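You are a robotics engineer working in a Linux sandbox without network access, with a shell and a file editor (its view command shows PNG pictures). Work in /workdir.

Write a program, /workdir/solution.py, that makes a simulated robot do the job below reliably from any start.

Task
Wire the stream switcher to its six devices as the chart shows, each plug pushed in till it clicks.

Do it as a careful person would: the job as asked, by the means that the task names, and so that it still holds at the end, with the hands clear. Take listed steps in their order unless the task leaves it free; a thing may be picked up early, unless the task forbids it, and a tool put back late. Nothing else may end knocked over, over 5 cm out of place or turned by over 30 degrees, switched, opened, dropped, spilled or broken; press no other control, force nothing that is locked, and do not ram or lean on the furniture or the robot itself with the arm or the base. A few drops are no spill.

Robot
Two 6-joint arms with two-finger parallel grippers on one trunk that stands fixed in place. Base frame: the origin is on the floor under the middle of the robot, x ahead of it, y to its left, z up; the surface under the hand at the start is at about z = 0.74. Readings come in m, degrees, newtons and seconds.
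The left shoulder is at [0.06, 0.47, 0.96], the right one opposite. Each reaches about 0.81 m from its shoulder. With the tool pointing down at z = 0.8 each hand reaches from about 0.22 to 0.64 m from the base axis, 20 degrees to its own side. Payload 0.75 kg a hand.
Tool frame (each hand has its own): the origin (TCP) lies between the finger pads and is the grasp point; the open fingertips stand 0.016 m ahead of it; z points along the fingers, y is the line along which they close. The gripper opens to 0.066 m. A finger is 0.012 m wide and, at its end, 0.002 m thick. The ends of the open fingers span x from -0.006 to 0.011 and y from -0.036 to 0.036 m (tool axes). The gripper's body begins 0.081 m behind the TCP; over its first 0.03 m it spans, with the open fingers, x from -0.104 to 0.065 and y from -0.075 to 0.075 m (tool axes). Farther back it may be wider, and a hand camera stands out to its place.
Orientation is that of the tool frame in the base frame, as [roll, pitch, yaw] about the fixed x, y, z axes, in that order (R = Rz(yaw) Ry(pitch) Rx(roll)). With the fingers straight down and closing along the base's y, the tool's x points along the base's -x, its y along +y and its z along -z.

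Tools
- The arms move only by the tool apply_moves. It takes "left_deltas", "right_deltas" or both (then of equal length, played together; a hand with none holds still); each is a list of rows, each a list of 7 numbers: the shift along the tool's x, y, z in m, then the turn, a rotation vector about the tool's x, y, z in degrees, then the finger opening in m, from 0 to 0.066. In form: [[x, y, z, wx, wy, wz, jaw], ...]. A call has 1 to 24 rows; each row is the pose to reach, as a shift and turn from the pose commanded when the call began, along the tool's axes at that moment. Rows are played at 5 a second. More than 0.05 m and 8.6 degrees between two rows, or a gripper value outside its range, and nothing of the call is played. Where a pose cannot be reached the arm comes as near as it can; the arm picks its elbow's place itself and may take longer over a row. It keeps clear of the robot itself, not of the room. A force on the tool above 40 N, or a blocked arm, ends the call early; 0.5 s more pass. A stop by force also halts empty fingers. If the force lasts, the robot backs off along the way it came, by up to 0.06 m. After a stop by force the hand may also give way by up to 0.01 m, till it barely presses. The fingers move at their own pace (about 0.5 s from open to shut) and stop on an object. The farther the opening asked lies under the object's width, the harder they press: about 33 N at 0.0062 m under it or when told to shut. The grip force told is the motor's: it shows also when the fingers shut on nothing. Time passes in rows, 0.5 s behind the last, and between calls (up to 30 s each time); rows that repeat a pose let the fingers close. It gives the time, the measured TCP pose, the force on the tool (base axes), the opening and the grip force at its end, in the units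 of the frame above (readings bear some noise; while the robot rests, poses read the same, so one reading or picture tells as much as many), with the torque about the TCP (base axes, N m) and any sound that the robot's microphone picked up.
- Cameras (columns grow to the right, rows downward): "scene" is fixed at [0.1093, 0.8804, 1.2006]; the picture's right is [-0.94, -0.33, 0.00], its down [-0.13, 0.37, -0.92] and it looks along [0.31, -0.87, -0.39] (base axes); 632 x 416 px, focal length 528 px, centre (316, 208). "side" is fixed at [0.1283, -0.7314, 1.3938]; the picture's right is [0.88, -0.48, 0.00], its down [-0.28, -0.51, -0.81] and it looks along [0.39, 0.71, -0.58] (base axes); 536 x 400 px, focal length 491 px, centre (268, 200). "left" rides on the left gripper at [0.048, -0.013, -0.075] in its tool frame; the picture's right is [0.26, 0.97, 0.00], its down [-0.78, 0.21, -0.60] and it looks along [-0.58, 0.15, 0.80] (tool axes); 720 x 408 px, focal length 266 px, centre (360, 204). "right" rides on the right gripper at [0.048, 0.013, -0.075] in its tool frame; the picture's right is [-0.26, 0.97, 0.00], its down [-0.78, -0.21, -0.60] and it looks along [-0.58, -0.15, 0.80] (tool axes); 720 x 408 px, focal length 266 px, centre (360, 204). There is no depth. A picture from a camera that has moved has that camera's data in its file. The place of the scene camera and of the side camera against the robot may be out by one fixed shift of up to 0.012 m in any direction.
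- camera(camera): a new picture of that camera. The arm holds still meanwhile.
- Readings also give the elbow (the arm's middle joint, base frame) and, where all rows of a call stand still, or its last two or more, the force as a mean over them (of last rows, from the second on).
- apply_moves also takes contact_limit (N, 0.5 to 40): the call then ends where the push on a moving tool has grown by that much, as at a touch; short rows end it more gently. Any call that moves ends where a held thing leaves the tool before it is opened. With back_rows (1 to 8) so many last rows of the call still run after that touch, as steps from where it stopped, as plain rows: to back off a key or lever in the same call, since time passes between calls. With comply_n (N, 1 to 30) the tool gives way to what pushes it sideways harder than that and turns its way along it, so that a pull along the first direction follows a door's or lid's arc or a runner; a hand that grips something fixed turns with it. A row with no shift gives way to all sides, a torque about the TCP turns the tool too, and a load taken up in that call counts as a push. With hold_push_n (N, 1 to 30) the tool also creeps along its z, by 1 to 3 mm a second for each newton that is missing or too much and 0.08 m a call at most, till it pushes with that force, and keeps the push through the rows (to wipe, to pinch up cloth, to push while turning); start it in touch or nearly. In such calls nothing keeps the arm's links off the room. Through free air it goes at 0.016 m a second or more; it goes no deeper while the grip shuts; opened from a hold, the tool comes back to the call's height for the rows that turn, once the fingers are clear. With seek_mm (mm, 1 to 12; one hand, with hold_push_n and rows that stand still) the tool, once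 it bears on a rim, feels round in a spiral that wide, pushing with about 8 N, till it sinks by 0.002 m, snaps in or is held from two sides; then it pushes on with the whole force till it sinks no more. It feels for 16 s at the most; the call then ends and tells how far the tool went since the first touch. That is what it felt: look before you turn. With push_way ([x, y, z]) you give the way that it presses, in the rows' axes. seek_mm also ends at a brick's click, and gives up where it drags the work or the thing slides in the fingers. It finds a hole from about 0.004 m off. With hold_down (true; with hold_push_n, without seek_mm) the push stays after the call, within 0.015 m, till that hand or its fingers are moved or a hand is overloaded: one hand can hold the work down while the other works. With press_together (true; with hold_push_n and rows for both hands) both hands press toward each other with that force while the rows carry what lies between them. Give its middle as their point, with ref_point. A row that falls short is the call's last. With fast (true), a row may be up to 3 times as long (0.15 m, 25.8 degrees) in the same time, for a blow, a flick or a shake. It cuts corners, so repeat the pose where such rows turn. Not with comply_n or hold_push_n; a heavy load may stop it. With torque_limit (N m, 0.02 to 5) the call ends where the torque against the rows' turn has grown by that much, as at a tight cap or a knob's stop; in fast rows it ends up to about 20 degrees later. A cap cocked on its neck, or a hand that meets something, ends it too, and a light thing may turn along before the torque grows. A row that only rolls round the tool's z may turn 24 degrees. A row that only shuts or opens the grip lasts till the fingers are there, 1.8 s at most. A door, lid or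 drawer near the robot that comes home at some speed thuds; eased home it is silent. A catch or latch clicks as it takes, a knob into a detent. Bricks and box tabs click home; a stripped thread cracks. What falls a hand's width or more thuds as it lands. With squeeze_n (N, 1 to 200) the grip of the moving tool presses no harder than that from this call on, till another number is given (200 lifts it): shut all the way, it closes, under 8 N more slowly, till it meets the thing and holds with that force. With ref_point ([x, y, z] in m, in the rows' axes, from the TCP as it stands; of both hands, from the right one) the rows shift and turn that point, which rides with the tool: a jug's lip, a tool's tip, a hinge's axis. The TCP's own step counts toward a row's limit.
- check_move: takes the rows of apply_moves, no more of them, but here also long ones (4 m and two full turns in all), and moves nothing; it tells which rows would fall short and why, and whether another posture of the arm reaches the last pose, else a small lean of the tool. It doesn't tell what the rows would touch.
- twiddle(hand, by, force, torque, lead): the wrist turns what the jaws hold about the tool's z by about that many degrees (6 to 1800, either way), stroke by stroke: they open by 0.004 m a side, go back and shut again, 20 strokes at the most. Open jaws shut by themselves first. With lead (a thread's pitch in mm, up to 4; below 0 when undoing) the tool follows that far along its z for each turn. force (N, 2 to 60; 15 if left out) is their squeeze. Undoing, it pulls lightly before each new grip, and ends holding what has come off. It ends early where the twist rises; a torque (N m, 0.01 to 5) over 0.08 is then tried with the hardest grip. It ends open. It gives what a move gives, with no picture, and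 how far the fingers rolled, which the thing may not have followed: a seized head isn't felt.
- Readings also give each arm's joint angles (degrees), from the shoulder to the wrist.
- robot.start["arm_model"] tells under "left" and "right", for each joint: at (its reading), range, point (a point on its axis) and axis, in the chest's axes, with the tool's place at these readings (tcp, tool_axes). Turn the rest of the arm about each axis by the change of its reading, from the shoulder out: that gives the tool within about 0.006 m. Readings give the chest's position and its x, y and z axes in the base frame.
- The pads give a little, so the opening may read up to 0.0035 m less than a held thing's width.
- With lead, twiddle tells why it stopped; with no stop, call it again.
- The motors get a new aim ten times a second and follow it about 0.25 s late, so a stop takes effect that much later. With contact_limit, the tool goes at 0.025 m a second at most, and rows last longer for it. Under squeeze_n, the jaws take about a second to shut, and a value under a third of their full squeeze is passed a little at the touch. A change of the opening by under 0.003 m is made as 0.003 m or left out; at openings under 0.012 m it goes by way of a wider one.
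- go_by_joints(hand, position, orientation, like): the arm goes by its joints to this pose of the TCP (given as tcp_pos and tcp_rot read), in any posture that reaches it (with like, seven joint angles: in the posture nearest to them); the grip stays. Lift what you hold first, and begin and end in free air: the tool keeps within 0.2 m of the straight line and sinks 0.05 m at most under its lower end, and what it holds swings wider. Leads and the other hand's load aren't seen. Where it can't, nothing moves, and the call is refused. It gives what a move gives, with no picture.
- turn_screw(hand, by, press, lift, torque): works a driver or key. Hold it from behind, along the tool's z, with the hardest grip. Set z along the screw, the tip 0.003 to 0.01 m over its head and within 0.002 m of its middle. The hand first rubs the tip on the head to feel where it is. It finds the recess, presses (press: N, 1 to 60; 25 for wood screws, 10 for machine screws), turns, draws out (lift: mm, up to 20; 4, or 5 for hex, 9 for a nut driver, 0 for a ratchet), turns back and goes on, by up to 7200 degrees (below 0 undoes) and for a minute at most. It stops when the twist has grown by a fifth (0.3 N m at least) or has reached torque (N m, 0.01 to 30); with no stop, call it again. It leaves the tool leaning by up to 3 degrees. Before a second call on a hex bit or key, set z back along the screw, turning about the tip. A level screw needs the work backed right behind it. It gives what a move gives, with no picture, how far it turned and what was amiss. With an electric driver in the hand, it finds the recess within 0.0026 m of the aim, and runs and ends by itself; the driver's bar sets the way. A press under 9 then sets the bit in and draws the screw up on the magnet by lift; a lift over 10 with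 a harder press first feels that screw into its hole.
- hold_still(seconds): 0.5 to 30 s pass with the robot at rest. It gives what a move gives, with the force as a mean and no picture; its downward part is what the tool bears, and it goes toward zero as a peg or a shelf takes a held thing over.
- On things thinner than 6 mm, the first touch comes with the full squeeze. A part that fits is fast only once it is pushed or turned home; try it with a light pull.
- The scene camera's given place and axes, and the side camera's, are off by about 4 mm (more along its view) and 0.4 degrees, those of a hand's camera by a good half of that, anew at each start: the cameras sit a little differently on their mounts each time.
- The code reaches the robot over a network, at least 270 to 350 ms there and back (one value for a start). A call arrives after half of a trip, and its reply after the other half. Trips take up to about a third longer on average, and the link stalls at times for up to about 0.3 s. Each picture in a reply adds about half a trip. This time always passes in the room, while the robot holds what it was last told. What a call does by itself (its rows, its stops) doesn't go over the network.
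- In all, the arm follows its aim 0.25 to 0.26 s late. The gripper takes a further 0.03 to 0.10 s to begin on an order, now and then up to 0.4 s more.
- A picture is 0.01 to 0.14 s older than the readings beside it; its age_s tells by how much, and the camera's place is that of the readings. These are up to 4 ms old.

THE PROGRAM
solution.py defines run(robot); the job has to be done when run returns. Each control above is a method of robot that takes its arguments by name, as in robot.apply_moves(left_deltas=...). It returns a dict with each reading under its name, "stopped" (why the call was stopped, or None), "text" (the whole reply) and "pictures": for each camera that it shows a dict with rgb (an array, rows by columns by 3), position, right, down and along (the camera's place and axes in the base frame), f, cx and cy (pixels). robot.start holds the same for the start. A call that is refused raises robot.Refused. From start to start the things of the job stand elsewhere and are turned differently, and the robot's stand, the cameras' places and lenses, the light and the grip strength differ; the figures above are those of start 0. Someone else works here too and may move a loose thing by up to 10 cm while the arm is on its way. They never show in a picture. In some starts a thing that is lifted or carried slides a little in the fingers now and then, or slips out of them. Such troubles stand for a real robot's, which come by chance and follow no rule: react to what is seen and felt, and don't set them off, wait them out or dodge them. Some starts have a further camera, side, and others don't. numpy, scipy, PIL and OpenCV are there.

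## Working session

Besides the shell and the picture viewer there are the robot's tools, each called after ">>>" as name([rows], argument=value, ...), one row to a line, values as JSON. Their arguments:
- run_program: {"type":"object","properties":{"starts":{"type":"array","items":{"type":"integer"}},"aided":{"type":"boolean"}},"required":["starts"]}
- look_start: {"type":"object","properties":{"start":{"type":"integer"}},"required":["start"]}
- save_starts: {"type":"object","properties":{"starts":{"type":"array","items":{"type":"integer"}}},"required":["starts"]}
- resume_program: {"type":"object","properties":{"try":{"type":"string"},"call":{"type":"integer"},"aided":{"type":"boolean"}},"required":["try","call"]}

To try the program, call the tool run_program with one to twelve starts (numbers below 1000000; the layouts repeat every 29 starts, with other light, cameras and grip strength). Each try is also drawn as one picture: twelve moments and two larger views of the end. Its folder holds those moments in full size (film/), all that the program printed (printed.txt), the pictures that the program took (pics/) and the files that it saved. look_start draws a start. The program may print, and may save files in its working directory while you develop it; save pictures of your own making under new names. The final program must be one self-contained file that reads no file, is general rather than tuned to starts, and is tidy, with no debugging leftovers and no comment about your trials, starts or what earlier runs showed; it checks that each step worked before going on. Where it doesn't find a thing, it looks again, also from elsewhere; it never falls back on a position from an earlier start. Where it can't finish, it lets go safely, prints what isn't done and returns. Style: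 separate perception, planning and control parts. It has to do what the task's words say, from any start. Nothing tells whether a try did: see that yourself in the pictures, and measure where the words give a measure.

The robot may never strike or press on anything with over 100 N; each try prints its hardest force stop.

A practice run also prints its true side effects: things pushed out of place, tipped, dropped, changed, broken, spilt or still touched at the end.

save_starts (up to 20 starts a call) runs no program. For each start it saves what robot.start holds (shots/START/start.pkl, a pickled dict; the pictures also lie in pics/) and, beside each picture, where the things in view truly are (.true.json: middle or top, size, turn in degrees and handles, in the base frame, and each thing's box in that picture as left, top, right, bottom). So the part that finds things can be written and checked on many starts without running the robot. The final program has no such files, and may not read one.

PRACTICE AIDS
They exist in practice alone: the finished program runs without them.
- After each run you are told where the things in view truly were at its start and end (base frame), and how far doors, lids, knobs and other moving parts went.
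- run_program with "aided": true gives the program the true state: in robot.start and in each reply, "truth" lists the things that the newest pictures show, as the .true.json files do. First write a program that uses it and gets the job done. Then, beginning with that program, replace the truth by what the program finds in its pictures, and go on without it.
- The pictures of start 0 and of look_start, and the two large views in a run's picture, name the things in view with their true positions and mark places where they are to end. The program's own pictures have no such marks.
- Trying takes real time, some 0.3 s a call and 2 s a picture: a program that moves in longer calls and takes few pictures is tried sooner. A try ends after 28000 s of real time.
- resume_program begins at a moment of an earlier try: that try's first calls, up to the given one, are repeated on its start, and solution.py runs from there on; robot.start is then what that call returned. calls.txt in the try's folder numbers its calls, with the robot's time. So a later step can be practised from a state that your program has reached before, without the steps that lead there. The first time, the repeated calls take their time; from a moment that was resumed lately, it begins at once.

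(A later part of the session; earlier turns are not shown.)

```bash
cd /workdir && cat src/p9*.py && cat dev/hooks.py
```

```text
# ---------------------------------------------------------------- the job

class Scout:
    """Moves the hands' cameras about to find the boxes and the plugs, with one arm out at a time."""

    # Views of the row of boxes: how far beside the switcher, height over the table, lean and heading (degrees).
    ROW_VIEWS = ((0.08, 0.16, 20, 0), (0.20, 0.16, 20, 0), (0.33, 0.16, 12, 0), (0.21, 0.12, 30, -15),
                 (0.10, 0.11, 38, 10))
    MORE_ROW_VIEWS = ((0.44, 0.15, 8, 0), (0.26, 0.13, 20, 0), (0.38, 0.13, 10, -10), (0.02, 0.13, 35, 0))

    def __init__(self, rig, table):
        self.rig, self.survey, self.table = rig, rig.survey, table
        self.busy = None

    def park(self, hand):
        self.rig.arms[hand].anchor(tool_at(0.30, SIDE[hand] * 0.33, TABLE + 0.24))

    def arm(self, hand):
        """One arm to work with; the other gets out of its way."""
        if self.busy not in (None, hand):
            self.park(self.busy)
        self.busy = hand
        return self.rig.arms[hand]

    def over(self, x, y, hand=None, height=0.17):
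        """An arm brought to where its camera looks down on a place."""
        arm = self.arm(hand or (self.busy if abs(y) < 0.03 else "left" if y > 0 else "right"))
        arm.anchor(view_over(self.survey, arm.hand, x, y, height))
        return arm

    def view_table(self, x, y, hand=None, height=0.17):
        self.table.update(self.over(x, y, hand, height).look())

    def view_row(self, hand, views):
        arm, survey, side = self.arm(hand), self.survey, SIDE[hand]
        for aside, height, lean, heading in views:
            x, y, _ = survey.part("switcher") if survey.known else (0.52, 0.02, 0)
            pose = view_pose(survey, hand, min(0.46, x - 0.07), y + side * aside, height, lean * DEG, side * heading * DEG)
            with suppress(Stopped):
                arm.move(pose, jaw=0.0)
            sight = arm.look()
            if hand in survey.locked or survey.lock(sight):
                survey.discover(sight, [box for box in BOXES if box not in survey.known])
        with suppress(Stopped):
            arm.move(raised(arm.pose, 0.04), jaw=OPEN)

    def look_round(self):
        """Find the boxes and the plugs; tells whether both arms have their bearings."""
        survey = self.survey
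        for hand, arm in self.rig.arms.items():
            self.park(hand)
            survey.fit_fingers(arm.look())
        for hand in HANDS:
            self.view_row(hand, self.ROW_VIEWS)
            if hand not in survey.locked:
                self.view_row(hand, self.MORE_ROW_VIEWS)
            if hand in survey.locked:
                x, y, _ = survey.part("switcher")
                for aside in np.arange(0.06, SIDE[hand] * y + 0.46, 0.15):
                    self.view_table(x - 0.09, SIDE[hand] * aside, hand)
        for hand, shift in product(reversed(HANDS), (0, 0.03)):
            if len(survey.known) < len(BOXES) or hand not in survey.locked:
                self.view_row(hand, np.add(self.MORE_ROW_VIEWS, (shift, shift / 2, 0, 0)))
        return len(survey.locked) == len(HANDS)

    def search(self, colour, near, attempt):
        """Look for a lead's missing plugs, beginning near a place; tells whether all are found."""
        x, y, _ = self.survey.part("switcher")
        views = [(x - distance, y + aside + 0.04 * (attempt % 3))
                 for distance, aside in product((0.07, 0.18), np.arange(-0.48, 0.45, 0.12))]
        for view in sorted(views, key=lambda view: length(view - near)):
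            self.view_table(*view, None, (0.17, 0.13)[attempt % 2])
            if len(self.table.loose[colour]) == self.table.wanted(colour):
                return True
        return False

    def view_socket(self, box, colour):
        """The plug in a socket, or None; and whether the socket is seen to be open."""
        x, y = self.survey.socket(box, colour)[:2, 3]
        arm = self.over(x, y)
        for lean, aside in ((20, 0), (12, 0.025), (28, -0.025)):
            arm.move(view_over(self.survey, arm.hand, x - 0.02, y + aside, 0.115, lean * DEG))
            plug, is_open = seat_of(self.survey, arm.look(), box, colour)
            if plug or is_open:
                break
        return plug, is_open


class Job:
    """Plugs in one lead after another, then looks at every socket."""

    # After so many setbacks a lead waits for the others; after three times as many it is given up.
    PATIENCE = 5

    def __init__(self, robot):
        self.rig = Rig(robot)
        self.survey, self.table = self.rig.survey, Table(self.rig.survey)
        self.scout = Scout(self.rig, self.table)
        self.home, self.doubtful, self.unchecked = set(), set(), set()
        self.setbacks, self.presses, self.cleared = Counter(), Counter(), Counter()
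        self.history = {colour: [] for colour in CHART}
        self.last_seen = {colour: np.array([0.42, 0.0]) for colour in CHART}

    def arm_for(self, step):
        """The arm for a step, which leaves nothing on the table or in the sockets sure."""
        self.table.fresh, self.unchecked = [], set(self.survey.filled)
        if step.grip.hand != self.scout.busy:
            self.scout.over(*middle_of(step.plug)[:2], step.grip.hand)
        return self.scout.arm(step.grip.hand)

    def perform(self, step):
        arm, colour, outcome = self.arm_for(step), step.plug.colour, "missed"
        try:
            if step.grip in CORD_GRIPS:
                outcome = "dragged"
                drag(arm, step)
                return
            grasp(arm, step)
            lift(arm, step.pull)
            self.table.forget(step.plug)
            outcome = "failed"
            if step.spot:
                lay_down(arm, step.spot)
                self.table.loose[colour].append(step.spot)
                outcome = "laid"
            else:
                plugging = Plugging(arm, step.box)
                plugging.run()
                self.note_plugged((step.box, colour), plugging.clicked)
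                outcome = "plugged"
        except Setback as setback:
            self.recover(arm, step, isinstance(setback, Caught))
        finally:
            self.history[colour].append((step.grip, outcome))
            self.setbacks[colour] += {"plugged": 0, "laid": 0.25, "dragged": 0.5}.get(outcome, 1)
            let_go(arm)

    def note_plugged(self, socket, clicked):
        self.survey.filled.add(socket)
        self.unchecked.add(socket)
        (self.home if clicked else self.doubtful).add(socket)

    def recover(self, arm, step, snagged):
        """Lay down a plug that is still held: on a free spot near by or, if it is caught, where it is."""
        if arm.held is None:
            return
        plug = shifted(arm.held, arm.pose)
        spot, (x, y, _) = flattened(plug), middle_of(plug)
        self.table.forget(step.plug)
        if not holds(arm, plug.colour):
            if step.box and length(tip_of(plug)[:3, 3] - self.survey.socket(step.box, plug.colour)[:3, 3]) < 0.035:
                self.note_plugged((step.box, plug.colour), False)
                self.last_seen[plug.colour] = np.array([x, y])
                return
        else:
            with suppress(Setback):
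                if not snagged:
                    spot = min(free_spots(self.table, plug, y - 0.048, y + 0.05, (0.04, 0.06, 0.08)), key=lambda entry: entry[0])[1]
                    carry(arm, spot.pose)
                elif tip_of(plug)[0, 3] > self.survey.fronts(y) - 0.015:
                    spot = shifted(spot, frame((self.survey.fronts(y) - 0.025 - tip_of(plug)[0, 3], 0, 0)))
                lower(arm, spot)
        self.table.loose[plug.colour].append(spot)

    def check(self, socket):
        """Look at a plug that should be home; push it on if it is not, and note it if it is out."""
        box, colour = socket
        plug, is_open = self.scout.view_socket(box, colour)
        if plug is None:
            if is_open or socket not in self.home:
                self.survey.filled.discard(socket)
                self.home.discard(socket)
                self.last_seen[colour] = self.survey.socket(box, colour)[:2, 3] - [0.04, 0]
                self.setbacks[colour] += 1
            return
        gap = -place(inverse(self.survey.socket(box, colour)), plug.pose[:3, 3])[0]
        if gap > 3 * MM:
            self.home.discard(socket)
        elif gap < 1.5 * MM and self.presses[socket]:
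            self.home.add(socket)
        if socket not in self.home and self.presses[socket] < 4:
            self.presses[socket] += 1
            self.doubtful.add(socket)
            self.press_home(plug, box)

    def press_home(self, plug, box):
        pushes = plugging_costs(self.survey, box, plug.colour)
        if not pushes:
            return
        step = Step(plug, min(pushes, key=pushes.get), 5 * MM, 0, box, None)
        arm = self.arm_for(step)
        try:
            grasp(arm, step, in_socket)
            plugging = Plugging(arm, box)
            plugging.finish()
            if plugging.clicked:
                self.home.add((box, plug.colour))
        finally:
            let_go(arm)

    def work_on(self, colour, later):
        """One step for a lead: find its plugs, clear the way of its cord, or bring a plug on."""
        table = self.table
        if len(table.loose[colour]) < table.wanted(colour):
            if not self.scout.search(colour, self.last_seen[colour], int(self.setbacks[colour])):
                self.setbacks[colour] += 2
        paths = [cord_path(self.survey, lead) for lead in (colour, *later)]
        others = [plug for plug in table.plugs()
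                  if plug.colour in later and self.cleared[colour, plug.colour] < 3 and is_endangered(paths[0], plug, 0.02)]
        stale = [plug for plug in table.loose[colour] + others if not table.is_fresh(plug)]
        if stale:
            plug = min(stale, key=lambda plug: abs(middle_of(plug)[1] - self.rig.arms[self.scout.busy].pose[1, 3]))
            self.last_seen[plug.colour] = middle_of(plug)[:2]
            self.scout.view_table(*middle_of(plug)[:2])
            if not table.is_fresh(plug):
                table.forget(plug)
            return
        for plug in others:
            if is_endangered(paths[0], plug):
                self.cleared[colour, plug.colour] += 1
                step = Handling(table, plug).aside(paths[:1 + later.index(plug.colour)])
                if step:
                    return self.perform(step)
        for plug, box in moves_of(table, colour):
            step = Handling(table, plug, self.history[colour]).to_socket(box)
            if step:
                return self.perform(step)
        self.setbacks[colour] += 2
        table.fresh = []

    def advance(self):
        """Do the next thing that is due; tells whether there was any."""
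        if self.rig.heard.pop("pop", 0):
            self.doubtful |= self.survey.filled
        rounds = {colour: self.setbacks[colour] // self.PATIENCE for colour, lead in CHART.items()
                  if self.table.wanted(colour) and lead.device in self.survey.known}
        colours = [colour for colour in rounds if rounds[colour] == min(*rounds.values(), 2)]
        due = self.doubtful or not colours and self.unchecked
        with suppress(Setback):
            if due:
                here = self.rig.arms[self.scout.busy].pose[1, 3]
                socket = min(due, key=lambda socket: abs(self.survey.socket(*socket)[1, 3] - here))
                self.doubtful.discard(socket)
                self.unchecked.discard(socket)
                self.check(socket)
            elif colours:
                first, *later = lead_order(self.table, colours)
                self.work_on(first, later)
            else:
                return False
        return True

    def run(self):
        try:
            if self.scout.look_round():
                for _ in range(500):
                    if not self.advance():
                        break
        finally:
            for hand, arm in self.rig.arms.items():
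                let_go(arm)
                with suppress(Setback):
                    self.scout.park(hand)
            for box, colour in SOCKETS:
                if (box, colour) not in self.home:
                    print(f"Not done: the {colour} lead is not clicked into the {box}.")


def run(robot):
    Job(robot).run()

# ---- dev hooks
import pickle as _pk, traceback as _tb, time as _time
_LOG = []; _N = [0]
np.set_printoptions(precision=4, suppress=True, linewidth=200)
_DBG = open('dbg.txt', 'w')
def dbg(*a): print(*a, file=_DBG, flush=True)
def _f(T): return f"{(T[:3,3]*1e3).round(1)}{np.degrees(Rotation.from_matrix(T[:3,:3]).as_euler('xyz')).round(1)}"
def _p(p): return f"{p.colour[0]}({p.pose[0,3]*1e3:.0f},{p.pose[1,3]*1e3:.0f},{np.degrees(heading_of(p.pose)):.0f})"
def _o(o): return f"{(o[:3]*1e3).round(1)}{np.degrees(o[3:]).round(1)}"
def _wrap(owner, name, before=None, after=None):
    old = owner[name] if isinstance(owner, dict) else getattr(owner, name)
    def new(*a, **k):
        if before: before(*a, **k)
        r = old(*a, **k)
        if after: after(r, *a, **k)
        return r
    owner.__setitem__(name, new) if isinstance(owner, dict) else setattr(owner, name, new)
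def _sb(self, m): Exception.__init__(self, m); dbg('!!', f'#{_N[0]}', str(m)[:90])
Setback.__init__ = _sb
def _step(job, r): dbg(f"== #{_N[0]} {r.box or ('spot' if r.grip.back else 'drag')} {_p(r.plug)} z{middle_of(r.plug)[2]*1e3:.0f} s{r.plug.share:.2f} {r.grip.hand[0]} lean{np.degrees(r.grip.lean):.0f} back{r.grip.back*1e3:.0f} gap{r.gap*1e3:.0f} pull{r.pull*1e3:.0f} {_p(r.spot) if r.spot else ''}")
_wrap(Job, 'arm_for', _step)
_wrap(Job, 'work_on', lambda j, c, later: dbg('  map', ' '.join(_p(p) + ('*' if j.table.is_fresh(p) else '') for p in j.table.plugs()), '|', c, ''.join(x[0] for x in later)))
_wrap(Scout, 'search', None, lambda r, s, c, *a: dbg('!!', f'#{_N[0]}', 'search', c, r))
_wrap(Scout, 'look_round', None, lambda r, s: dbg('boxes', {b: (s.survey.part(b) * [1e3, 1e3, 57.3]).round().tolist() for b in s.survey.known}))
_wrap(Plugging, 'line_up', None, lambda r, s, w: dbg(f"   lined h{w[2]*1e3:.1f} {_o(s.offset)}"))
_wrap(Plugging, 'thrust', None, lambda r, s, o, f, *a: dbg(f"    push ff{f} {_o(s.offset)} u{(s.unseen*1e3).round(1)}"))
_wrap(Plugging, 'rub', None, lambda r, s, o: dbg(f"    rub {_o(s.offset)} u{(s.unseen*1e3).round(1)}"))
_wrap(Plugging, 'enter', None, lambda r, s, o: dbg(f"   entered {r} {_o(s.offset)} u{(s.unseen*1e3).round(1)}"))
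_wrap(Plugging, 'run', None, lambda r, s: s.clicked or dbg('!!', f'#{_N[0]}', 'left in', _o(s.offset)))
_wrap(Handling, 'to_socket', None, lambda r, s, b: r or dbg('!!', f'#{_N[0]}', 'no route', _p(s.plug), len(s.picks)))
_wrap(Handling, 'aside', None, lambda r, s, b: r or dbg('!!', f'#{_N[0]}', 'no aside', _p(s.plug)))
_wrap(globals(), 'lies_over', None, lambda r, *a: r and dbg('!!', f'#{_N[0]}', 'lies over'))
def _last(): return [e for e in _LOG if e['kind'] == 'look'][-1]
def _seat(r, S, s, b, c):
    if r[0]: _last()['plugs'].append((c, inverse(S.camera(s)) @ r[0].pose))
    dbg('?? ', f'#{_N[0]}', b[:3], c[0], f"{_o(untwist(inverse(S.socket(b, c)) @ r[0].pose))} s{r[0].share:.2f} seen{r[0].seen:.2f}" if r[0] else 'none', 'OPEN' if r[1] else '')
_wrap(globals(), 'seat_of', None, _seat)
def _sp(p, arm, old): _last()['plugs'].append((p.colour, inverse(_last()['cam']) @ p.pose)); dbg(f"    sight {_f(p.pose)} s{p.share:.2f} seen{p.seen:.2f} b{p.blur:.2f} from {_f(old.pose)}")
_wrap(globals(), 'sight_plug', None, _sp)
def _gr(p, s, m, t, old): _last()['plugs'].append((p.colour, inverse(m) @ p.pose)); _last()['grasp'] = tuple(old); dbg(f"    grasped {_f(p.pose)} s{p.share:.2f} b{p.blur:.2f} sd{np.sqrt(p.doubt[4,4])/DEG:.1f} from {_f(inverse(t) @ old.pose)}")
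_wrap(globals(), 'fit_grasped', None, _gr)
_call = Rig.call
def _lcall(self, control, **a):
    _N[0] += 1
    try: r = _call(self, control, **a)
    except self.robot.Refused as e: dbg('!! refused', control, str(e)[:200]); raise
    if control == 'camera':
        if r.get('heard') or 'heard' in r['text']: dbg('!! heard in camera snap', r.get('heard'), r['text'][-100:])
        if _N[0] < 4: dbg('camera reply', list(r), r['text'][:300])
        return r
    extra = [l for l in r['text'].split('\n') if not l.startswith(('left_', 'right_', 'chest', 'time', 'left joints allow', 'right joints allow', 'stops so far', 'stopped in'))]
    _LOG.append(dict(kind='call', n=_N[0], control=control, args=a, reply={k: v for k, v in r.items() if k not in ('pictures',)},
                     aim={h: x.aim for h, x in self.arms.items()}, pose={h: x.pose for h, x in self.arms.items()}))
    h = a.get('hand') or ('left' if 'left_deltas' in a else 'right')
    dbg(f"  #{_N[0]} t{r['time']:.0f} {h[0]}{control[0]} {(self.arms[h].pose[:3, 3]*1e3).round(1)} F{r[h+'_contact_force']} w{r[h+'_gripper_width']*1e3:.1f} {'STOP ' + r['stopped'][15:130] if r['stopped'] else ''} {str(extra)[:200] if extra else ''}")
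    return r
Rig.call = _lcall
_look = Arm.look
def _llook(self, *a):
    before = Estimate(*[x.copy() for x in self.rig.survey.estimate]); was = self.grasped
    s = _look(self, *a); S = self.rig.survey; s.n = _N[0]
    _LOG.append(dict(kind='look', n=_N[0], hand=s.hand, joints=s.joints, jaw=s.jaw, cam=S.camera(s), mount=S.mount(s.hand), tool=S.tool_in(s), fits=s.fits,
                     boxes={b: S.box(b) for b in S.known}, before=tuple(before), known=list(S.known), filled=set(S.filled), plugs=[], args=a))
    if self.held: _LOG[-1]['plugs'].append((self.held.colour, inverse(S.mount(s.hand)) @ self.held.pose)); _LOG[-1]['held'] = tuple(self.held); _LOG[-1]['was'] = tuple(was)
    dbg(f"  look {s.n}", {k[:3]: round(float(v), 2) for k, v in s.fits.items()}, (S.part(a[0]) * [1e3, 1e3, 57.3]).round(1) if a else '',
        f"held {_f(self.held.pose)} s{self.held.share:.2f} b{self.held.blur:.2f}{' slid' if self.grasped.pose is not was.pose else ''}{' eng' if was.engaged else ''}" if self.held else '')
    return s
Arm.look = _llook
def _upd(r, self, s):
    e = _last(); e['scan'] = True
    e['plugs'] += [(p.colour, inverse(e['cam']) @ p.pose) for p in self.plugs() if self.is_fresh(p)]
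_wrap(Table, 'update', None, _upd)
_run = run
def run(robot):
    t = _time.time()
    try: _run(robot)
    except Exception: dbg(_tb.format_exc()); print("EXC", _tb.format_exc()[-300:])
    finally: _pk.dump(_LOG, open('log.pkl', 'wb')); dbg('real', round(_time.time() - t), 'cpu', round(_time.process_time()), 'calls', _N[0])
```

```bash
cd /workdir && cat src/p5*.py
```

```text
# ---------------------------------------------------------------- perception: plugs
# A plug's state is its shift and turn about the middle of its body, and the blur (pixels) by
# which it looks thicker than it is. Its pose is in the base frame or, while held, in the tool's.

MIDDLE = frame((-17 * MM, 0, 0))
UNITS = np.array([MM, MM, MM, DEG, DEG, DEG, 1])
GUESSED = UNITS * [8, 8, 2.5, 4, 5, 15, 0.3]
LYING_FLAT = UNITS * [5, 5, 0.6, 1, 1.2, 8, 0.3]
NEW_VIEW = UNITS * [2, 2, 0.8, 1, 1, 3, 0.3]
GRASPED_FLAT = UNITS * [3, 0.6, 0.4, 1.2, 0.8, 1.5, 0.3]
GRASPED = UNITS * [3, 0.6, 1.5, 1.2, 4, 1.5, 0.3]
IN_SOCKET = UNITS * [4, 1, 0.5, 1, 1, 2, 0.3]
STEADY = UNITS * [0.12, 0.15, 0.12, 0.4, 0.4, 0.4, 0.3]
PUSHED_BACK = UNITS * [3, 0.1, 0.05, 0.1, 0.1, 0.1, 0.3]
TIPPED = UNITS * [0.4, 0.15, 0.4, 0.4, 8, 0.4, 0.3]
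SLID = UNITS * [4, 0.3, 3, 1, 5, 1, 0.2]

# share: how much of its outline a picture bears out; seen: how much is in view; engaged: its tip is in a socket.
Plug = namedtuple("Plug", "colour pose doubt blur share seen engaged", defaults=(np.zeros((7, 7)), 0, 0, 0, False))


def middle_of(plug):
    return (plug.pose @ MIDDLE)[:3, 3]


def tip_of(plug):
    return plug.pose @ frame((tip_length(plug.colour), 0, 0))


def shifted(plug, pose):
    """A plug carried over into another frame."""
    return plug._replace(pose=pose @ plug.pose)


def lying(colour, x, y, heading):
    return Plug(colour, level((x, y, TABLE + CHART[colour].body[2] * MM / 2), heading))


def flattened(plug):
    return lying(plug.colour, *plug.pose[:2, 3], heading_of(plug.pose))


def is_sunk(plug):
    """Whether a pose would put a plug into the table."""
    return place(plug.pose, plug_pieces(plug.colour)[0])[:, 2].min() < TABLE - 2.5 * MM


def squared(plug):
    """A plug in the tool's frame, set square between the pads."""
    (x, _, z), axis = middle_of(plug), plug.pose[:3, 0]
    pose = frame((x, 0, z)) @ inverse(leaning(np.arctan2(axis[2], -axis[0]))) @ inverse(MIDDLE)
    return Plug(plug.colour, pose, engaged=plug.engaged)


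def plug_edges(sight, tone, hidden, plug, pose, reach):
    body, boot, tip = plug_pieces(plug.colour)
    neck, beyond = sight.outline(boot, pose, 2.5), hidden | sight.cover([body], pose, 2)
    sides = neck[0][:, 0] > boot[:, 0].min() + MM
    edges = [sight.edges(tone, sight.outline(body, pose, 2.5), hidden | sight.cover([boot], pose, 2), reach),
             sight.edges(tone, [part[sides] for part in neck], beyond, reach)]
    if tip_length(plug.colour) > 0.02 and not plug.engaged:
        point = sight.outline(tip, pose, 1)
        end = point[0][:, 0] > tip_length(plug.colour) - 2 * MM
        edges.append(sight.edges(sight.grey, [part[end] for part in point], beyond, min(reach, 5), 0))
    return join(edges)


def fit_plug(sight, camera, plug, drift, reaches=(8, 5, 3, 2), pitch=0.0):
    """Refine a plug that may have drifted by so much; it is given in the same frame as the camera."""
    tone, hidden = sight.tone(plug.colour), sight.hidden | sight.other_leads(plug.colour)
    seen_from = inverse(camera) @ plug.pose @ MIDDLE
    per_pixel = length(seen_from[:3, 3]) / sight.focal / (np.array(CHART[plug.colour].body) * MM / 2)

    def poses_of(state):
        return [seen_from @ twist(state) @ np.diag([*(1 + state[6] * per_pixel), 1]) @ inverse(MIDDLE)]

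    prior = Estimate(np.r_[np.zeros(6), plug.blur], plug.doubt + np.diag(drift ** 2))
    (state, doubt), [(good, expected)] = fit_edges(
        sight, prior, poses_of, lambda poses, reach: [plug_edges(sight, tone, hidden, plug, poses[0], reach)],
        reaches, prior.value + [0, 0, 0, 0, pitch, 0, 0])
    pose = seen_from @ twist(state) @ inverse(MIDDLE)
    pixels = sight.outline(plug_pieces(plug.colour)[0], pose)[1]
    seen = sight.shows(pixels, hidden).sum() / max(len(pixels), 1)
    return Plug(plug.colour, camera @ pose, doubt, state[6], good / max(expected, 1), seen, plug.engaged)


def preferred(likely, others, margin):
    """The best of the likely fits, unless another one is better by a margin."""
    best = max(likely, key=merit)
    return max([best] + [other for other in others if merit(other) > merit(best) + margin], key=merit)


def fit_resting(sight, camera, plug):
    """A plug seen again from nearer; on the table it most likely lies flat."""
    plug = plug._replace(blur=0)
    fits = [fit_plug(sight, camera, plug, NEW_VIEW), fit_plug(sight, camera, plug, GUESSED, (16, 10, 6, 3, 2))]
    if plug.engaged:
        return preferred(fits[:1], fits[1:], 0.1)
    flat = [fit_plug(sight, camera, flattened(plug), LYING_FLAT, reaches) for reaches in ((7, 4, 3, 2), (14, 9, 5, 3, 2))]
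    return preferred(flat, [fit for fit in fits if not is_sunk(fit)], 0.08)


def fit_grasped(sight, mount, tool, plug):
    """A plug just taken, in the tool's frame; it may have lain flat or with one end up."""
    reaches, seen = (10, 6, 4, 3, 2), squared(shifted(plug, inverse(tool)))
    fits = [fit_plug(sight, mount, seen, GRASPED, reaches, pitch * DEG) for pitch in (0, 6, -6)]
    if middle_of(plug)[2] - middle_of(flattened(plug))[2] > 2 * MM or abs(plug.pose[2, 0]) > 4 * DEG:
        return preferred(fits[:1], fits[1:], 0.05)
    seen = squared(shifted(flattened(plug), inverse(tool)))
    flat = [fit_plug(sight, mount, seen, GRASPED_FLAT, reaches[first:]) for first in (0, 2)]
    return preferred(flat, [fit for fit in fits if not is_sunk(shifted(fit, tool))], 0.12)


def is_slip(mount, first, second):
    """Whether a held plug can have moved so, and visibly; along the camera's view, little can be seen."""
    ends = [(0, 0, 0), (-BODY * MM, 0, 0)]
    before, after = (place(plug.pose, ends) - mount[:3, 3] for plug in (first, second))
    across = (length(np.cross(after, before)) / length(before)).max()
    return 0.6 * MM < across < 5.5 * MM and length(untwist(inverse(first.pose) @ second.pose)[3:]) < 10 * DEG


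def fit_held(sight, mount, grasped):
    """The held plug as it was grasped, unless the picture shows that it has slid; also tells whether it has."""
    grasped = grasped._replace(doubt=np.zeros((7, 7)))
    steady = fit_plug(sight, mount, grasped, STEADY * (0.1 if grasped.engaged else 1) ** (UNITS < 1), (4, 3, 2))
    if steady.share > 0.85:
        return steady, False
    if grasped.engaged:
        trials = [[(PUSHED_BACK, (7, 4, 3, 2), 0)]]
    else:
        trials = [[(TIPPED, (7, 4, 3, 2), pitch) for pitch in (0, 6, -6)],
                  [(SLID, (7, 4, 3, 2), 0), (SLID, (20, 13, 8, 4, 3, 2), 0)]]
    best = steady
    for trial in trials:
        fits = [fit_plug(sight, mount, grasped, drift, reaches, pitch * DEG) for drift, reaches, pitch in trial]
        best = preferred([best], [fit for fit in fits if fit.share > 0.75 and is_slip(mount, grasped, fit)], 0.17)
    return best, best is not steady


def lies_over(sight, mount, plug):
    """Whether another lead lies on a held plug between the fingers or before them; glare looks like a white one."""
    _, width, height = CHART[plug.colour].body
    top = np.vstack([section((width - 2, 0), x) for x in (-1, -18)]) + [0, 0, height * MM / 2]
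    top, rear = (sight.cover([face], inverse(mount) @ plug.pose, 0) > sight.hidden
                 for face in (top, section((width - 4, height - 4), -BODY)))
    coloured = cv2.erode(sight.other_leads(plug.colour), disc(7))
    pale = (sight.likeness("white") > 0.5) & (plug.colour != "white")
    return coloured[top].sum() > 20 or min(pale[top].sum(), pale[rear].sum()) > 40


def seat_of(survey, sight, box, colour):
    """The plug in a socket as a picture shows it, or None; and whether the socket is seen to be open."""
    camera, socket = survey.camera(sight), survey.socket(box, colour)
    fits = [fit_plug(sight, camera, Plug(colour, socket @ frame((-gap, 0, 0)), engaged=True), IN_SOCKET, (5, 3, 2))
            for gap in np.arange(0, tip_length(colour), 4 * MM)]
    plug = max(fits, key=merit)
    pose = inverse(camera) @ socket
    hole = sight.edges(sight.grey, sight.outline(section(CHART[colour].socket, -0.3), pose, 1.5), sight.hidden, 2, -1)
    found = plug.share > 0.7 and plug.seen > 0.5
    return plug if found else None, not found and sight.agreement(hole, pose) > max(0.75 * hole.expected, 5)


class Plan:
    """The table in one picture, as seen from straight above; rows run along x, columns along y."""

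    CELL = 1.5 * MM
    CORNER = np.array([0.14, -0.72])
    SHAPE = (320, 960)

    def __init__(self, sight, camera, hidden, fronts, hanging=False):
        """With hanging, the plan rises toward the boxes as the cords of plugged-in leads do."""
        cells = self.CORNER + np.moveaxis(np.indices(self.SHAPE), 0, -1) * self.CELL
        before = fronts(cells[0, :, 1]) - cells[..., 0]
        heights = np.interp(before, (0.05, 0.13), (SOCKET_HEIGHT if hanging else TABLE + 8 * MM, TABLE + 8 * MM))
        points = place(inverse(camera), np.dstack([cells, heights]))
        self.sight, self.pixels = sight, sight.project(points)
        self.seen = sight.shows(self.pixels, hidden) & (points[..., 2] > 0.03) & (length(points) < 0.42) & (before > 0)

    @classmethod
    def cells(cls, points):
        """Columns and rows of points on the table."""
        return ((points[..., :2] - cls.CORNER) / cls.CELL)[..., ::-1] + 0.5

    def likeness(self, colour):
        likeness = sample(self.sight.likeness(colour), self.pixels) * self.seen
        if colour not in HUES:
            grey = sample(self.sight.grey, self.pixels)
            bare = np.float32(likeness > 0.7)
            filled = np.where(bare, grey, cv2.blur(grey * bare, (31, 31)) / (cv2.blur(bare, (31, 31)) + 1e-6))
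            ground = cv2.medianBlur(np.uint8(np.clip(filled, 0, 255)), 41)
            likeness *= np.clip((grey / (ground + 5.0) - 1.08) / 0.17, 0, 1)
        return likeness

    def plug_guesses(self, colour, likeness):
        """Scores and plugs for the thick patches of a colour that have a cord at one end only."""
        size = CHART[colour].body
        thick = cv2.morphologyEx(likeness, cv2.MORPH_OPEN, disc(5))
        along, across = np.meshgrid(np.arange(-size[0] - 24, 14, 1.5), np.arange(-19.5, 20, 1.5))
        body = (along > -size[0]) & (along < 0) & (abs(across) < size[1] / 2)
        cord = (along < -size[0] - 3) & (abs(across) < 3)
        clear = ((abs(across) > size[1] / 2 + 4) & (abs(across) < size[1] / 2 + 9) & (along < 0)
                 | (along > 5) & (abs(across) < size[1] / 2))
        headings = np.arange(-18, 18) * 10 * DEG
        ways = np.c_[np.cos(headings), np.sin(headings)][:, None]
        sides = ways[..., ::-1] * [-1, 1]
        parts = [(image, MM * (ways * along[part, None] + sides * across[part, None]), weight)
                 for image, part, weight in ((thick, body, 1), (likeness, cord, 0.5), (likeness, clear, -1))]
        patches, guesses = cv2.blur(thick, (7, 7)), []
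        while patches.max() > 0.35 and len(guesses) < 6:
            row, column = np.unravel_index(patches.argmax(), self.SHAPE)
            cv2.circle(patches, (int(column), int(row)), 9, 0, -1)
            trials = []
            for ahead, aside in product(range(3, size[0], 3), (-3, 0, 3)):
                fronts = self.CORNER + self.CELL * np.array([row, column]) + MM * (ahead * ways + aside * sides)
                score = sum(weight * sample(image, self.cells(fronts + offsets)).mean(1)
                            for image, offsets, weight in parts)
                trials.append((score.max(), *fronts[score.argmax(), 0], headings[score.argmax()]))
            guesses.append(max(trials))
        return [(score, lying(colour, *spot)) for score, *spot in guesses if score > 0.4]


class Table:
    """What lies on the table: the loose plugs of each lead and the cords."""

    def __init__(self, survey):
        self.survey = survey
        self.loose = {colour: [] for colour in CHART}
        self.fresh = []
        self.cords = {colour: np.zeros(Plan.SHAPE, np.float32) for colour in CHART}

    def plugs(self):
        return sum(self.loose.values(), [])

    def open_sockets(self, colour):
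        """The boxes that still want a plug of this lead, from left to right."""
        boxes = [box for box in ("switcher", CHART[colour].device)
                 if box in self.survey.known and (box, colour) not in self.survey.filled]
        return sorted(boxes, key=lambda box: -self.survey.socket(box, colour)[1, 3])

    def wanted(self, colour):
        """How many plugs of a lead are in no socket."""
        return 2 - sum(lead == colour for _, lead in self.survey.filled)

    def is_fresh(self, plug):
        return any(plug is other for other in self.fresh)

    def forget(self, plug):
        self.loose[plug.colour] = [other for other in self.loose[plug.colour] if other is not plug]

    def update(self, sight):
        """Take in a picture from above."""
        camera, hidden = self.survey.camera(sight), sight.hidden | self.survey.filled_mask(sight)

        def cover(plugs, parts=slice(None)):
            pieces = [place(plug.pose, piece) for plug in plugs for piece in plug_pieces(plug.colour)[parts]]
            return sight.cover(pieces, inverse(camera), 3)

        flat, hanging = (Plan(sight, camera, hidden, self.survey.fronts, hangs) for hangs in (False, True))
        tips = np.zeros_like(hidden)
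        for colour in (*HUES, "white"):
            wanted = self.wanted(colour)
            plan = flat if wanted else hanging
            likeness = plan.likeness(colour)
            found = find_plugs(sight, camera, plan, colour, likeness)[:wanted] if wanted else []
            self.merge(colour, found, plan, wanted)
            tips |= cover(found, slice(2, 3))
            explained = cover(found) | tips * (colour == "white")
            self.cords[colour][plan.seen] = (likeness * (1 - sample(explained, plan.pixels)))[plan.seen]

    def merge(self, colour, found, plan, wanted):
        """Put newly found plugs in the place of those that the picture should have shown."""
        kept = []
        for old in self.loose[colour]:
            twin = next((new for new in found if length(middle_of(new) - middle_of(old)) < 0.015), None)
            outline = plan.cells(place(old.pose, plug_pieces(colour)[0]))[None]
            if twin is None and sample(np.float32(plan.seen), outline).mean() < 0.9:
                kept.append(old)
            elif twin is not None and self.is_fresh(old) and merit(old) > merit(twin):
                found = [old if new is twin else new for new in found]
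        self.fresh += found
        self.loose[colour] = sorted(found + kept, key=lambda plug: -merit(plug) - 0.2 * self.is_fresh(plug))[:wanted]

    def obstacles(self, plug, own_cord=True):
        """Plan of the cords and of all plugs but one; those in sockets stand high and count as wider."""
        obstacles = np.max([cords for colour, cords in self.cords.items() if own_cord or colour != plug.colour], 0)
        pieces = [place(other.pose, piece) for other in self.plugs() if other is not plug
                  for piece in plug_pieces(other.colour)]
        for box, colour in self.survey.filled:
            outline = np.vstack([section((CHART[colour].body[1] + 12, 0), x) for x in (0, -BODY - 4)])
            pieces.append(place(self.survey.socket(box, colour), np.vstack([outline, section((12, 0), -BODY - 3 * BOOT)])))
        for piece in pieces:
            cv2.fillConvexPoly(obstacles, cv2.convexHull(np.int32(Plan.cells(piece))), 1.5)
        return obstacles


def merit(plug):
    return plug.share * (0.5 + 0.5 * plug.seen)


def find_plugs(sight, camera, plan, colour, likeness):
    """The plugs of one colour that lie on the table in a picture, the surest first."""
    fits = [(score, fit_plug(sight, camera, guess, GUESSED)) for score, guess in plan.plug_guesses(colour, likeness)]
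    plugs = []
    for score, plug in sorted(fits, key=lambda fit: -fit[0] - merit(fit[1])):
        if (plug.share > 0.6 and plug.seen > 0.55 and score + merit(plug) > 1.35
                and all(length(middle_of(plug) - middle_of(other)) > 0.012 for other in plugs)):
            plugs.append(plug)
    return plugs
```

```bash
cd /workdir && cat src/p6*.py
```

```text
# ---------------------------------------------------------------- planning: grips

Grip = namedtuple("Grip", "hand lean back")

PINCH = MM * np.array([3.5, 0, 11])
FINGER_END = MM * np.array([8.4, 0, 16.5])
HAND_BODY = np.array(list(product(np.linspace(-0.104, 0.065, 8), (-0.075, 0, 0.075), (-0.081,))))
FINGER_FRONTS = MM * np.array([(x, side * y, z) for x, y, z in ((-2.5, 15, 17), (-11, 23, -3), (-20, 30, -23))
                               for side in (1, -1)])
LEANS = np.arange(10, 47, 3) * DEG
BEST_LEAN = 31 * DEG
# Distances from a plug's front at which it can be held, with what each costs.
BACKS = {18 * MM: 0, 24 * MM: 0.7, 12 * MM: 1, 28 * MM: 2}
GRIPS = [Grip(*grip) for grip in product(HANDS, LEANS, BACKS)]
CORD_GRIPS = [Grip(hand, lean * DEG, 0) for hand, lean in product(HANDS, (25, 10, 0, 40))]
CARRY_HEIGHT = TABLE + 55 * MM


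def tool_at(x, y, z, lean=0.0, heading=0.0):
    return level((x, y, z), heading) @ leaning(lean)


def grip_pose(colour, grip):
    """The tool in the frame of a plug that it holds, with its fingers ending just over the plug's underside."""
    turn = leaning(grip.lean)
    height = -CHART[colour].body[2] * MM / 2 + 1.5 * MM - place(turn, FINGER_END)[2]
    return frame((-grip.back - place(turn, PINCH)[0], 0, height)) @ turn


def hover_pose(pose, distance):
    return pose @ frame((0, 0, -distance))


def reach_margin(survey, hand, pose):
    """How far the joints are from their limits and the wrist from turning over; below 0 if out of reach."""
    chain = survey.chains[hand]
    joints, miss = survey.joints_for(hand, pose, chain.posture(pose))
    if miss > 0.5 * MM or abs(joints[5]) > 155 * DEG:
        return -1.0
    return min(chain.slack(joints), joints[4] - 10 * DEG, joints[3] + 110 * DEG, 55 * DEG - joints[3])


def within_reach(survey, hand, start, goal, margin=0.0):
    """The last pose in reach on the way from one pose to another."""
    poses = reversed(between(start, goal, 0.008))
    return next((pose for pose in poses if reach_margin(survey, hand, pose) > margin), start)


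def is_clear(survey, pose):
    """Whether the hand stays over the table, the plugged-in leads and the boxes, and its fingers before the boxes."""
    body, fingers = place(pose, HAND_BODY), place(pose, FINGER_FRONTS)
    behind = body[:, 0] - survey.fronts(body[:, 1])
    heights = np.select([behind > 0.025, behind > -0.008, behind > -0.06], [0.13, 0.058, 0.035], 0.015)
    return (body[:, 2] > TABLE + heights).all() and (fingers[:, 0] < survey.fronts(fingers[:, 1]) - 2 * MM).all()


def pose_cost(survey, hand, pose):
    margin = reach_margin(survey, hand, pose) if is_clear(survey, pose) else -1
    return np.inf if margin < 0 else 3 * max(0, 1 - margin / (6 * DEG)) ** 2


def grip_cost(grip):
    return BACKS.get(grip.back, 0) + ((grip.lean - BEST_LEAN) / (14 * DEG)) ** 2


def pick_cost(survey, plug, grip):
    pose = flattened(plug).pose @ grip_pose(plug.colour, grip)
    cost = pose_cost(survey, grip.hand, pose)
    return cost if np.isinf(cost) else max(cost, pose_cost(survey, grip.hand, hover_pose(pose, 0.05)))


def finite(costs):
    return {key: cost for key, cost in costs.items() if np.isfinite(cost)}


def plugging_costs(survey, box, colour):
    """The grips with which a plug can be pushed home in a box that may yet slide back, with their costs."""
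    costs = {}
    for grip in GRIPS:
        home, before, behind = (survey.socket(box, colour) @ frame((x, 0, 0)) @ grip_pose(colour, grip)
                                for x in (0, -0.05, 0.015))
        cost = pose_cost(survey, grip.hand, home)
        if np.isfinite(cost):
            costs[grip] = (cost + grip_cost(grip) + pose_cost(survey, grip.hand, before)
                           + 2 * np.clip(1 - reach_margin(survey, grip.hand, behind) / (3 * DEG), 0, 3))
    return finite(costs)


def taken(obstacles, plug, along, across):
    """What the plan of obstacles holds on a grid in a plug's frame."""
    grid = np.dstack([*np.meshgrid(along, across), np.zeros((len(across), len(along)))])
    return sample(obstacles, Plan.cells(place(flattened(plug).pose, grid)))


def finger_room(obstacles, others, plug, back, width):
    """The cost of what lies in the fingers' way or would be shut in between them, and the best gap to leave."""
    along = np.arange(-12, 7) * MM - back
    shut_in = taken(others, plug, along[4:-2], np.arange(MM - width / 2, width / 2, MM)).sum() / 9
    options = []
    for gap, cost in ((7 * MM, 0), (4 * MM, 0.3), (2 * MM, 1)):
        strip = width / 2 + np.arange(1.5 * MM, gap + 3.5 * MM, MM)
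        options.append((cost + shut_in + taken(obstacles, plug, along, np.r_[strip, -strip]).sum() / 12, gap))
    return min(options)


def crowding(obstacles, plug):
    """The cost of laying a plug down where other things lie."""
    along = np.arange(-(BODY + BOOT) * MM, tip_length(plug.colour), 2 * MM)
    return 30 * taken(obstacles, plug, along, np.arange(-24, 25, 2) * MM).mean()


def pull_distance(obstacles, plug, back):
    """How far a plug has to be drawn back to come out from under the cords that cross it."""
    along = np.arange(-back, tip_length(plug.colour), MM)
    crossed = taken(obstacles, plug, along, np.arange(-3, 4) * MM).mean(0) > 0.4
    return along[-1] - along[crossed][0] + 5 * MM if crossed.sum() > 2 else 0.0


def cord_places(cords, plug):
    """Places where a plug's cord is seen, from its boot on, each with its distance from the plug's front."""
    distance, turns = (BODY + BOOT - 1) * MM, np.arange(-40, 41, 8) * DEG
    here = Plug(plug.colour, flattened(plug).pose @ frame((-distance, 0, 0)))
    places, unseen = [(distance, here)], 0
    while distance < 0.14 and unseen < 3:
        options = [Plug(plug.colour, here.pose @ level((0, 0, 0), turn) @ frame((-0.01, 0, 0))) for turn in turns]
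        scores = [taken(cords, option, np.arange(-3, 7) * MM, np.arange(-2, 3) * MM).mean() for option in options]
        best = np.argmax(scores - 0.2 * abs(turns))
        here, distance = options[best], distance + 0.01
        if scores[best] > 0.4:
            places.append((distance, here))
        else:
            unseen += 1
    return places


def view_pose(survey, hand, x, y, height, lean=0.0, heading=0.0):
    """A pose for looking or, if it is out of reach, the nearest one on the way to it."""
    easy = tool_at(0.36, SIDE[hand] * max(0.27, SIDE[hand] * y), TABLE + height)
    return within_reach(survey, hand, easy, tool_at(x, y, TABLE + height, lean, heading), 2 * DEG)


def view_over(survey, hand, x, y, height=0.17, lean=0.0):
    """A pose from which the hand's camera looks down on a place."""
    x = np.clip(x - 0.05, 0.26, survey.part("switcher")[0] - 0.12 + 0.14 * lean)
    return view_pose(survey, hand, x, y, height, lean)


# ---------------------------------------------------------------- planning: where the leads go

# A plug is taken with a grip, with a gap beside it, drawn back by a pull and brought to a box or a spot.
# With a grip for cords, plug and spot stand for the pinched place on a cord and for where it is dragged.
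Step = namedtuple("Step", "plug grip gap pull box spot")


def cord_path(survey, colour):
    """Points (x, y) along which a lead will lie once both its plugs are in."""
    sockets = [survey.socket(box, colour) for box in ("switcher", CHART[colour].device)]
    first, second = (place(socket, np.outer(np.linspace(0, -BODY - BOOT, 6), (MM, 0, 0)))[:, :2] for socket in sockets)
    chord, share = second[-1] - first[-1], np.linspace(0, 1, 50)[:, None]
    depth = np.sqrt(3 / 16 * max((CORD * MM) ** 2 - chord @ chord, 0))
    return np.vstack([first, first[-1] + share * chord - 4 * share * (1 - share) * [depth, 0], second])


def is_within(path, plug):
    return path[:, 1].min() < middle_of(plug)[1] < path[:, 1].max()


def is_endangered(path, plug, margin=0.0):
    """Whether a lead that comes to lie along a path would cover a plug or sweep over it."""
    points = place(plug.pose, np.outer(np.linspace(-BODY * MM, tip_length(plug.colour), 6), (1, 0, 0)))[:, :2]
    if length(points[:, None] - path).min() < body_width(plug.colour) / 2 + 0.014 + margin:
        return True
    bow = path[6:-6][np.argsort(path[6:-6, 1])]
    return is_within(path, plug) and points[0, 0] < np.interp(points[0, 1], bow[:, 1], bow[:, 0])


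def lead_order(table, colours):
    """The order of some leads in which the fewest loose plugs get under cords, least of all taut ones."""
    harm = {}
    for first, later in permutations(colours, 2):
        path = cord_path(table.survey, first)
        tautness = np.ptp(path[:, 1]) / (CORD * MM)
        harm[first, later] = sum(is_endangered(path, plug) + is_within(path, plug) * (0.2 + 4 * tautness ** 4)
                                 for plug in table.loose[later]) + 10 * (table.wanted(later) < table.wanted(first))
    return min(permutations(colours), key=lambda order: sum(harm[pair] for pair in combinations(order, 2)))


def moves_of(table, colour):
    """A lead's loose plugs with their boxes, in the best order: short ways first, and none past the other plug."""
    plugs = sorted(table.loose[colour], key=lambda plug: -middle_of(plug)[1])

    def cost(move):
        start, end = middle_of(move[0])[1], table.survey.socket(move[1], colour)[1, 3]
        return abs(end - start) + any((middle_of(plug)[1] - start) * (end - middle_of(plug)[1]) > 0 for plug in plugs)

    boxes = table.open_sockets(colour)
    return sorted((zip if len(plugs) == len(boxes) else product)(plugs, boxes), key=cost)


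class Handling:
    """Works out how one loose plug can be taken, and where it can be laid down."""

    def __init__(self, table, plug, history=()):
        """The history lists the grips used on this lead so far, each with what came of it."""
        self.table, self.survey, self.plug = table, table.survey, plug
        self.recent = [outcome for _, outcome in history[-2:]]
        self.others, obstacles = table.obstacles(plug, own_cord=False), table.obstacles(plug)
        self.rooms = {back: finger_room(obstacles, self.others, plug, back, body_width(plug.colour)) for back in BACKS}
        failed = [grip for grip, outcome in history if outcome in ("missed", "failed")]
        self.picks = finite({grip: pick_cost(self.survey, plug, grip) + self.rooms[grip.back][0]
                             + sum(0.9 for old in failed if old.back == grip.back and abs(old.lean - grip.lean) < 4 * DEG)
                             for grip in GRIPS})

    def step(self, grip, box=None, spot=None):
        pull = pull_distance(self.others, self.plug, grip.back)
        return Step(self.plug, grip, self.rooms[grip.back][1], pull, box, spot)

    def drag(self, dearest):
        """The step that draws the plug into the open by its cord, unless it costs more than so much."""
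        pinches = []
        for distance, here in cord_places(self.table.cords[self.plug.colour], self.plug):
            room, gap = finger_room(self.others, self.others, here, 0, CORD_WIDTH * MM)
            cost = room + 15 * (distance - 0.04) + max(0, abs(heading_of(here.pose)) - 1)
            pinches += [(cost + pick_cost(self.survey, here, grip) + grip_cost(grip) / 8, distance, here, grip, gap)
                        for grip in CORD_GRIPS if cost < dearest]
        for cost, distance, here, grip, gap in sorted(pinches, key=lambda pinch: pinch[0])[:12]:
            spot = self.drag_end(here, distance, grip) if cost < dearest else None
            if spot:
                return Step(here, grip, gap, 0, None, spot)
        return None

    def drag_end(self, here, distance, grip):
        """Where a pinched cord is best drawn to, so that its plug trails into a free place."""
        colour, heading, ends = here.colour, heading_of(here.pose), []
        fixed = [place(self.survey.socket(*socket), (-(BODY + BOOT) * MM, 0, 0))
                 for socket in self.survey.filled if socket[1] == colour]
        for way, pull in product(np.arange(-75, 76, 15) * DEG, (0.045, 0.07, 0.095)):
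            x, y, _ = end = place(level(here.pose[:3, 3], way), (-pull, 0, 0))
            spot = lying(colour, x, y, heading + np.clip(way / 2 - heading, -70 * DEG, 70 * DEG))
            if x > self.survey.fronts(y) - 0.22 and all(length(end - point) + distance < 0.39 for point in fixed):
                trailing = Plug(colour, spot.pose @ frame((distance, 0, 0)))
                ends.append((crowding(self.others, trailing) + abs(way) + abs(way - heading) / 2 + 10 * pull, spot))
        ends.sort(key=lambda end: end[0])
        return next((spot for _, spot in ends if pick_cost(self.survey, spot, grip) < 3), None)

    def to_socket(self, box):
        """The next step toward a socket: into the open, to a spot where a better grip takes over, or straight there."""
        pushes = plugging_costs(self.survey, box, self.plug.colour)
        easiest = min(self.picks.values(), default=np.inf)
        if not self.picks or self.recent != ["dragged"] * 2:
            drag = self.drag(easiest - 4 + 8 * (self.recent == ["missed"] * 2))
            if drag or not self.picks:
                return drag
        direct = {grip: self.picks[grip] + pushes[grip] for grip in self.picks if grip in pushes}
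        grip = min(direct, key=direct.get, default=None)
        if pushes and (grip is None or direct[grip] > easiest + min(pushes.values()) + 4 and "laid" not in self.recent):
            return self.relay(box, sorted(pushes, key=pushes.get)[:2]) or grip and self.step(grip, box)
        return grip and self.step(grip, box)

    def relay(self, box, takers):
        """The step to a spot from which one of some grips can take the plug on, even if its cord turns it."""
        side, ends = SIDE[takers[0].hand], [middle_of(self.plug)[1], self.survey.socket(box, self.plug.colour)[1, 3]]
        low, high = min(*ends, 0.03 * side) - 0.05, max(*ends, 0.03 * side) + 0.05
        spots = [(cost + abs(heading), spot) for heading in (0, 20 * DEG * side)
                 for cost, spot in free_spots(self.table, self.plug, low, high, (0.05, 0.07, 0.09, 0.11, 0.13), heading)
                 if length(middle_of(spot) - middle_of(self.plug)) > 0.02]
        least = min(cost for cost, _ in spots)
        return (self.to_spot([spot for spot in spots if spot[0] < least + 4], takers, 30 * DEG)
                or self.to_spot(spots, takers, 10 * DEG))

    def aside(self, paths):
        """The step to a spot near by that is safe from the first of some paths, and if possible from all."""
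        y = middle_of(self.plug)[1]
        others = np.array([middle_of(other)[1] for other in self.table.plugs() if other is not self.plug])
        spots = [(cost + sum(is_endangered(path, spot) for path in paths)
                  + 1.5 * ((others - y) * (spot.pose[1, 3] - others) > 0).sum(), spot)
                 for cost, spot in free_spots(self.table, self.plug, y - 0.084, y + 0.085, (0.015, 0.03, 0.045, 0.06))
                 if not is_endangered(paths[0], spot, 5 * MM)]
        return self.to_spot([spot for spot in spots if spot[0] < 4],
                            [Grip(hand, lean * DEG, 18 * MM) for hand, lean in product(HANDS, (31, 40))])

    def to_spot(self, spots, takers, turn=0.0):
        """The step to the cheapest of some spots at which one of some grips can take the plug, turned by so much."""
        firsts = sorted(self.picks, key=lambda grip: self.picks[grip] + grip_cost(grip) / 2)
        firsts = [grip for k, grip in enumerate(firsts) if all(grip[:2] != other[:2] for other in firsts[:k])]
        for _, spot in sorted(spots, key=lambda entry: entry[0]):
            if any(self.can_take(spot, grip, turn) for grip in takers):
                for grip in firsts:
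                    if pick_cost(self.survey, spot, grip) < 2:
                        return self.step(grip, spot=spot)
        return None

    def can_take(self, spot, grip, turn):
        side, (x, y) = SIDE[grip.hand], spot.pose[:2, 3]
        return all(pick_cost(self.survey, lying(spot.colour, x, y - 0.015 * side, heading_of(spot.pose) + by), grip) < 1.5
                   for by in {turn, -turn})


def free_spots(table, plug, low, high, distances, heading=0.0):
    """Spots between two sideways places, with the tip some distances before the boxes, each with its cost."""
    obstacles, spots = table.obstacles(plug, own_cord=False), []
    for y, distance in product(np.arange(low, high, 0.012), distances):
        front = table.survey.fronts(y + np.array([-0.03, 0, 0.03])).min()
        spot = lying(plug.colour, front - tip_length(plug.colour) - distance, y, heading)
        cost = crowding(obstacles, spot) + 5 * abs(y - middle_of(plug)[1]) + 8 * abs(distance - np.median(distances))
        spots.append((cost, spot))
    return spots
```

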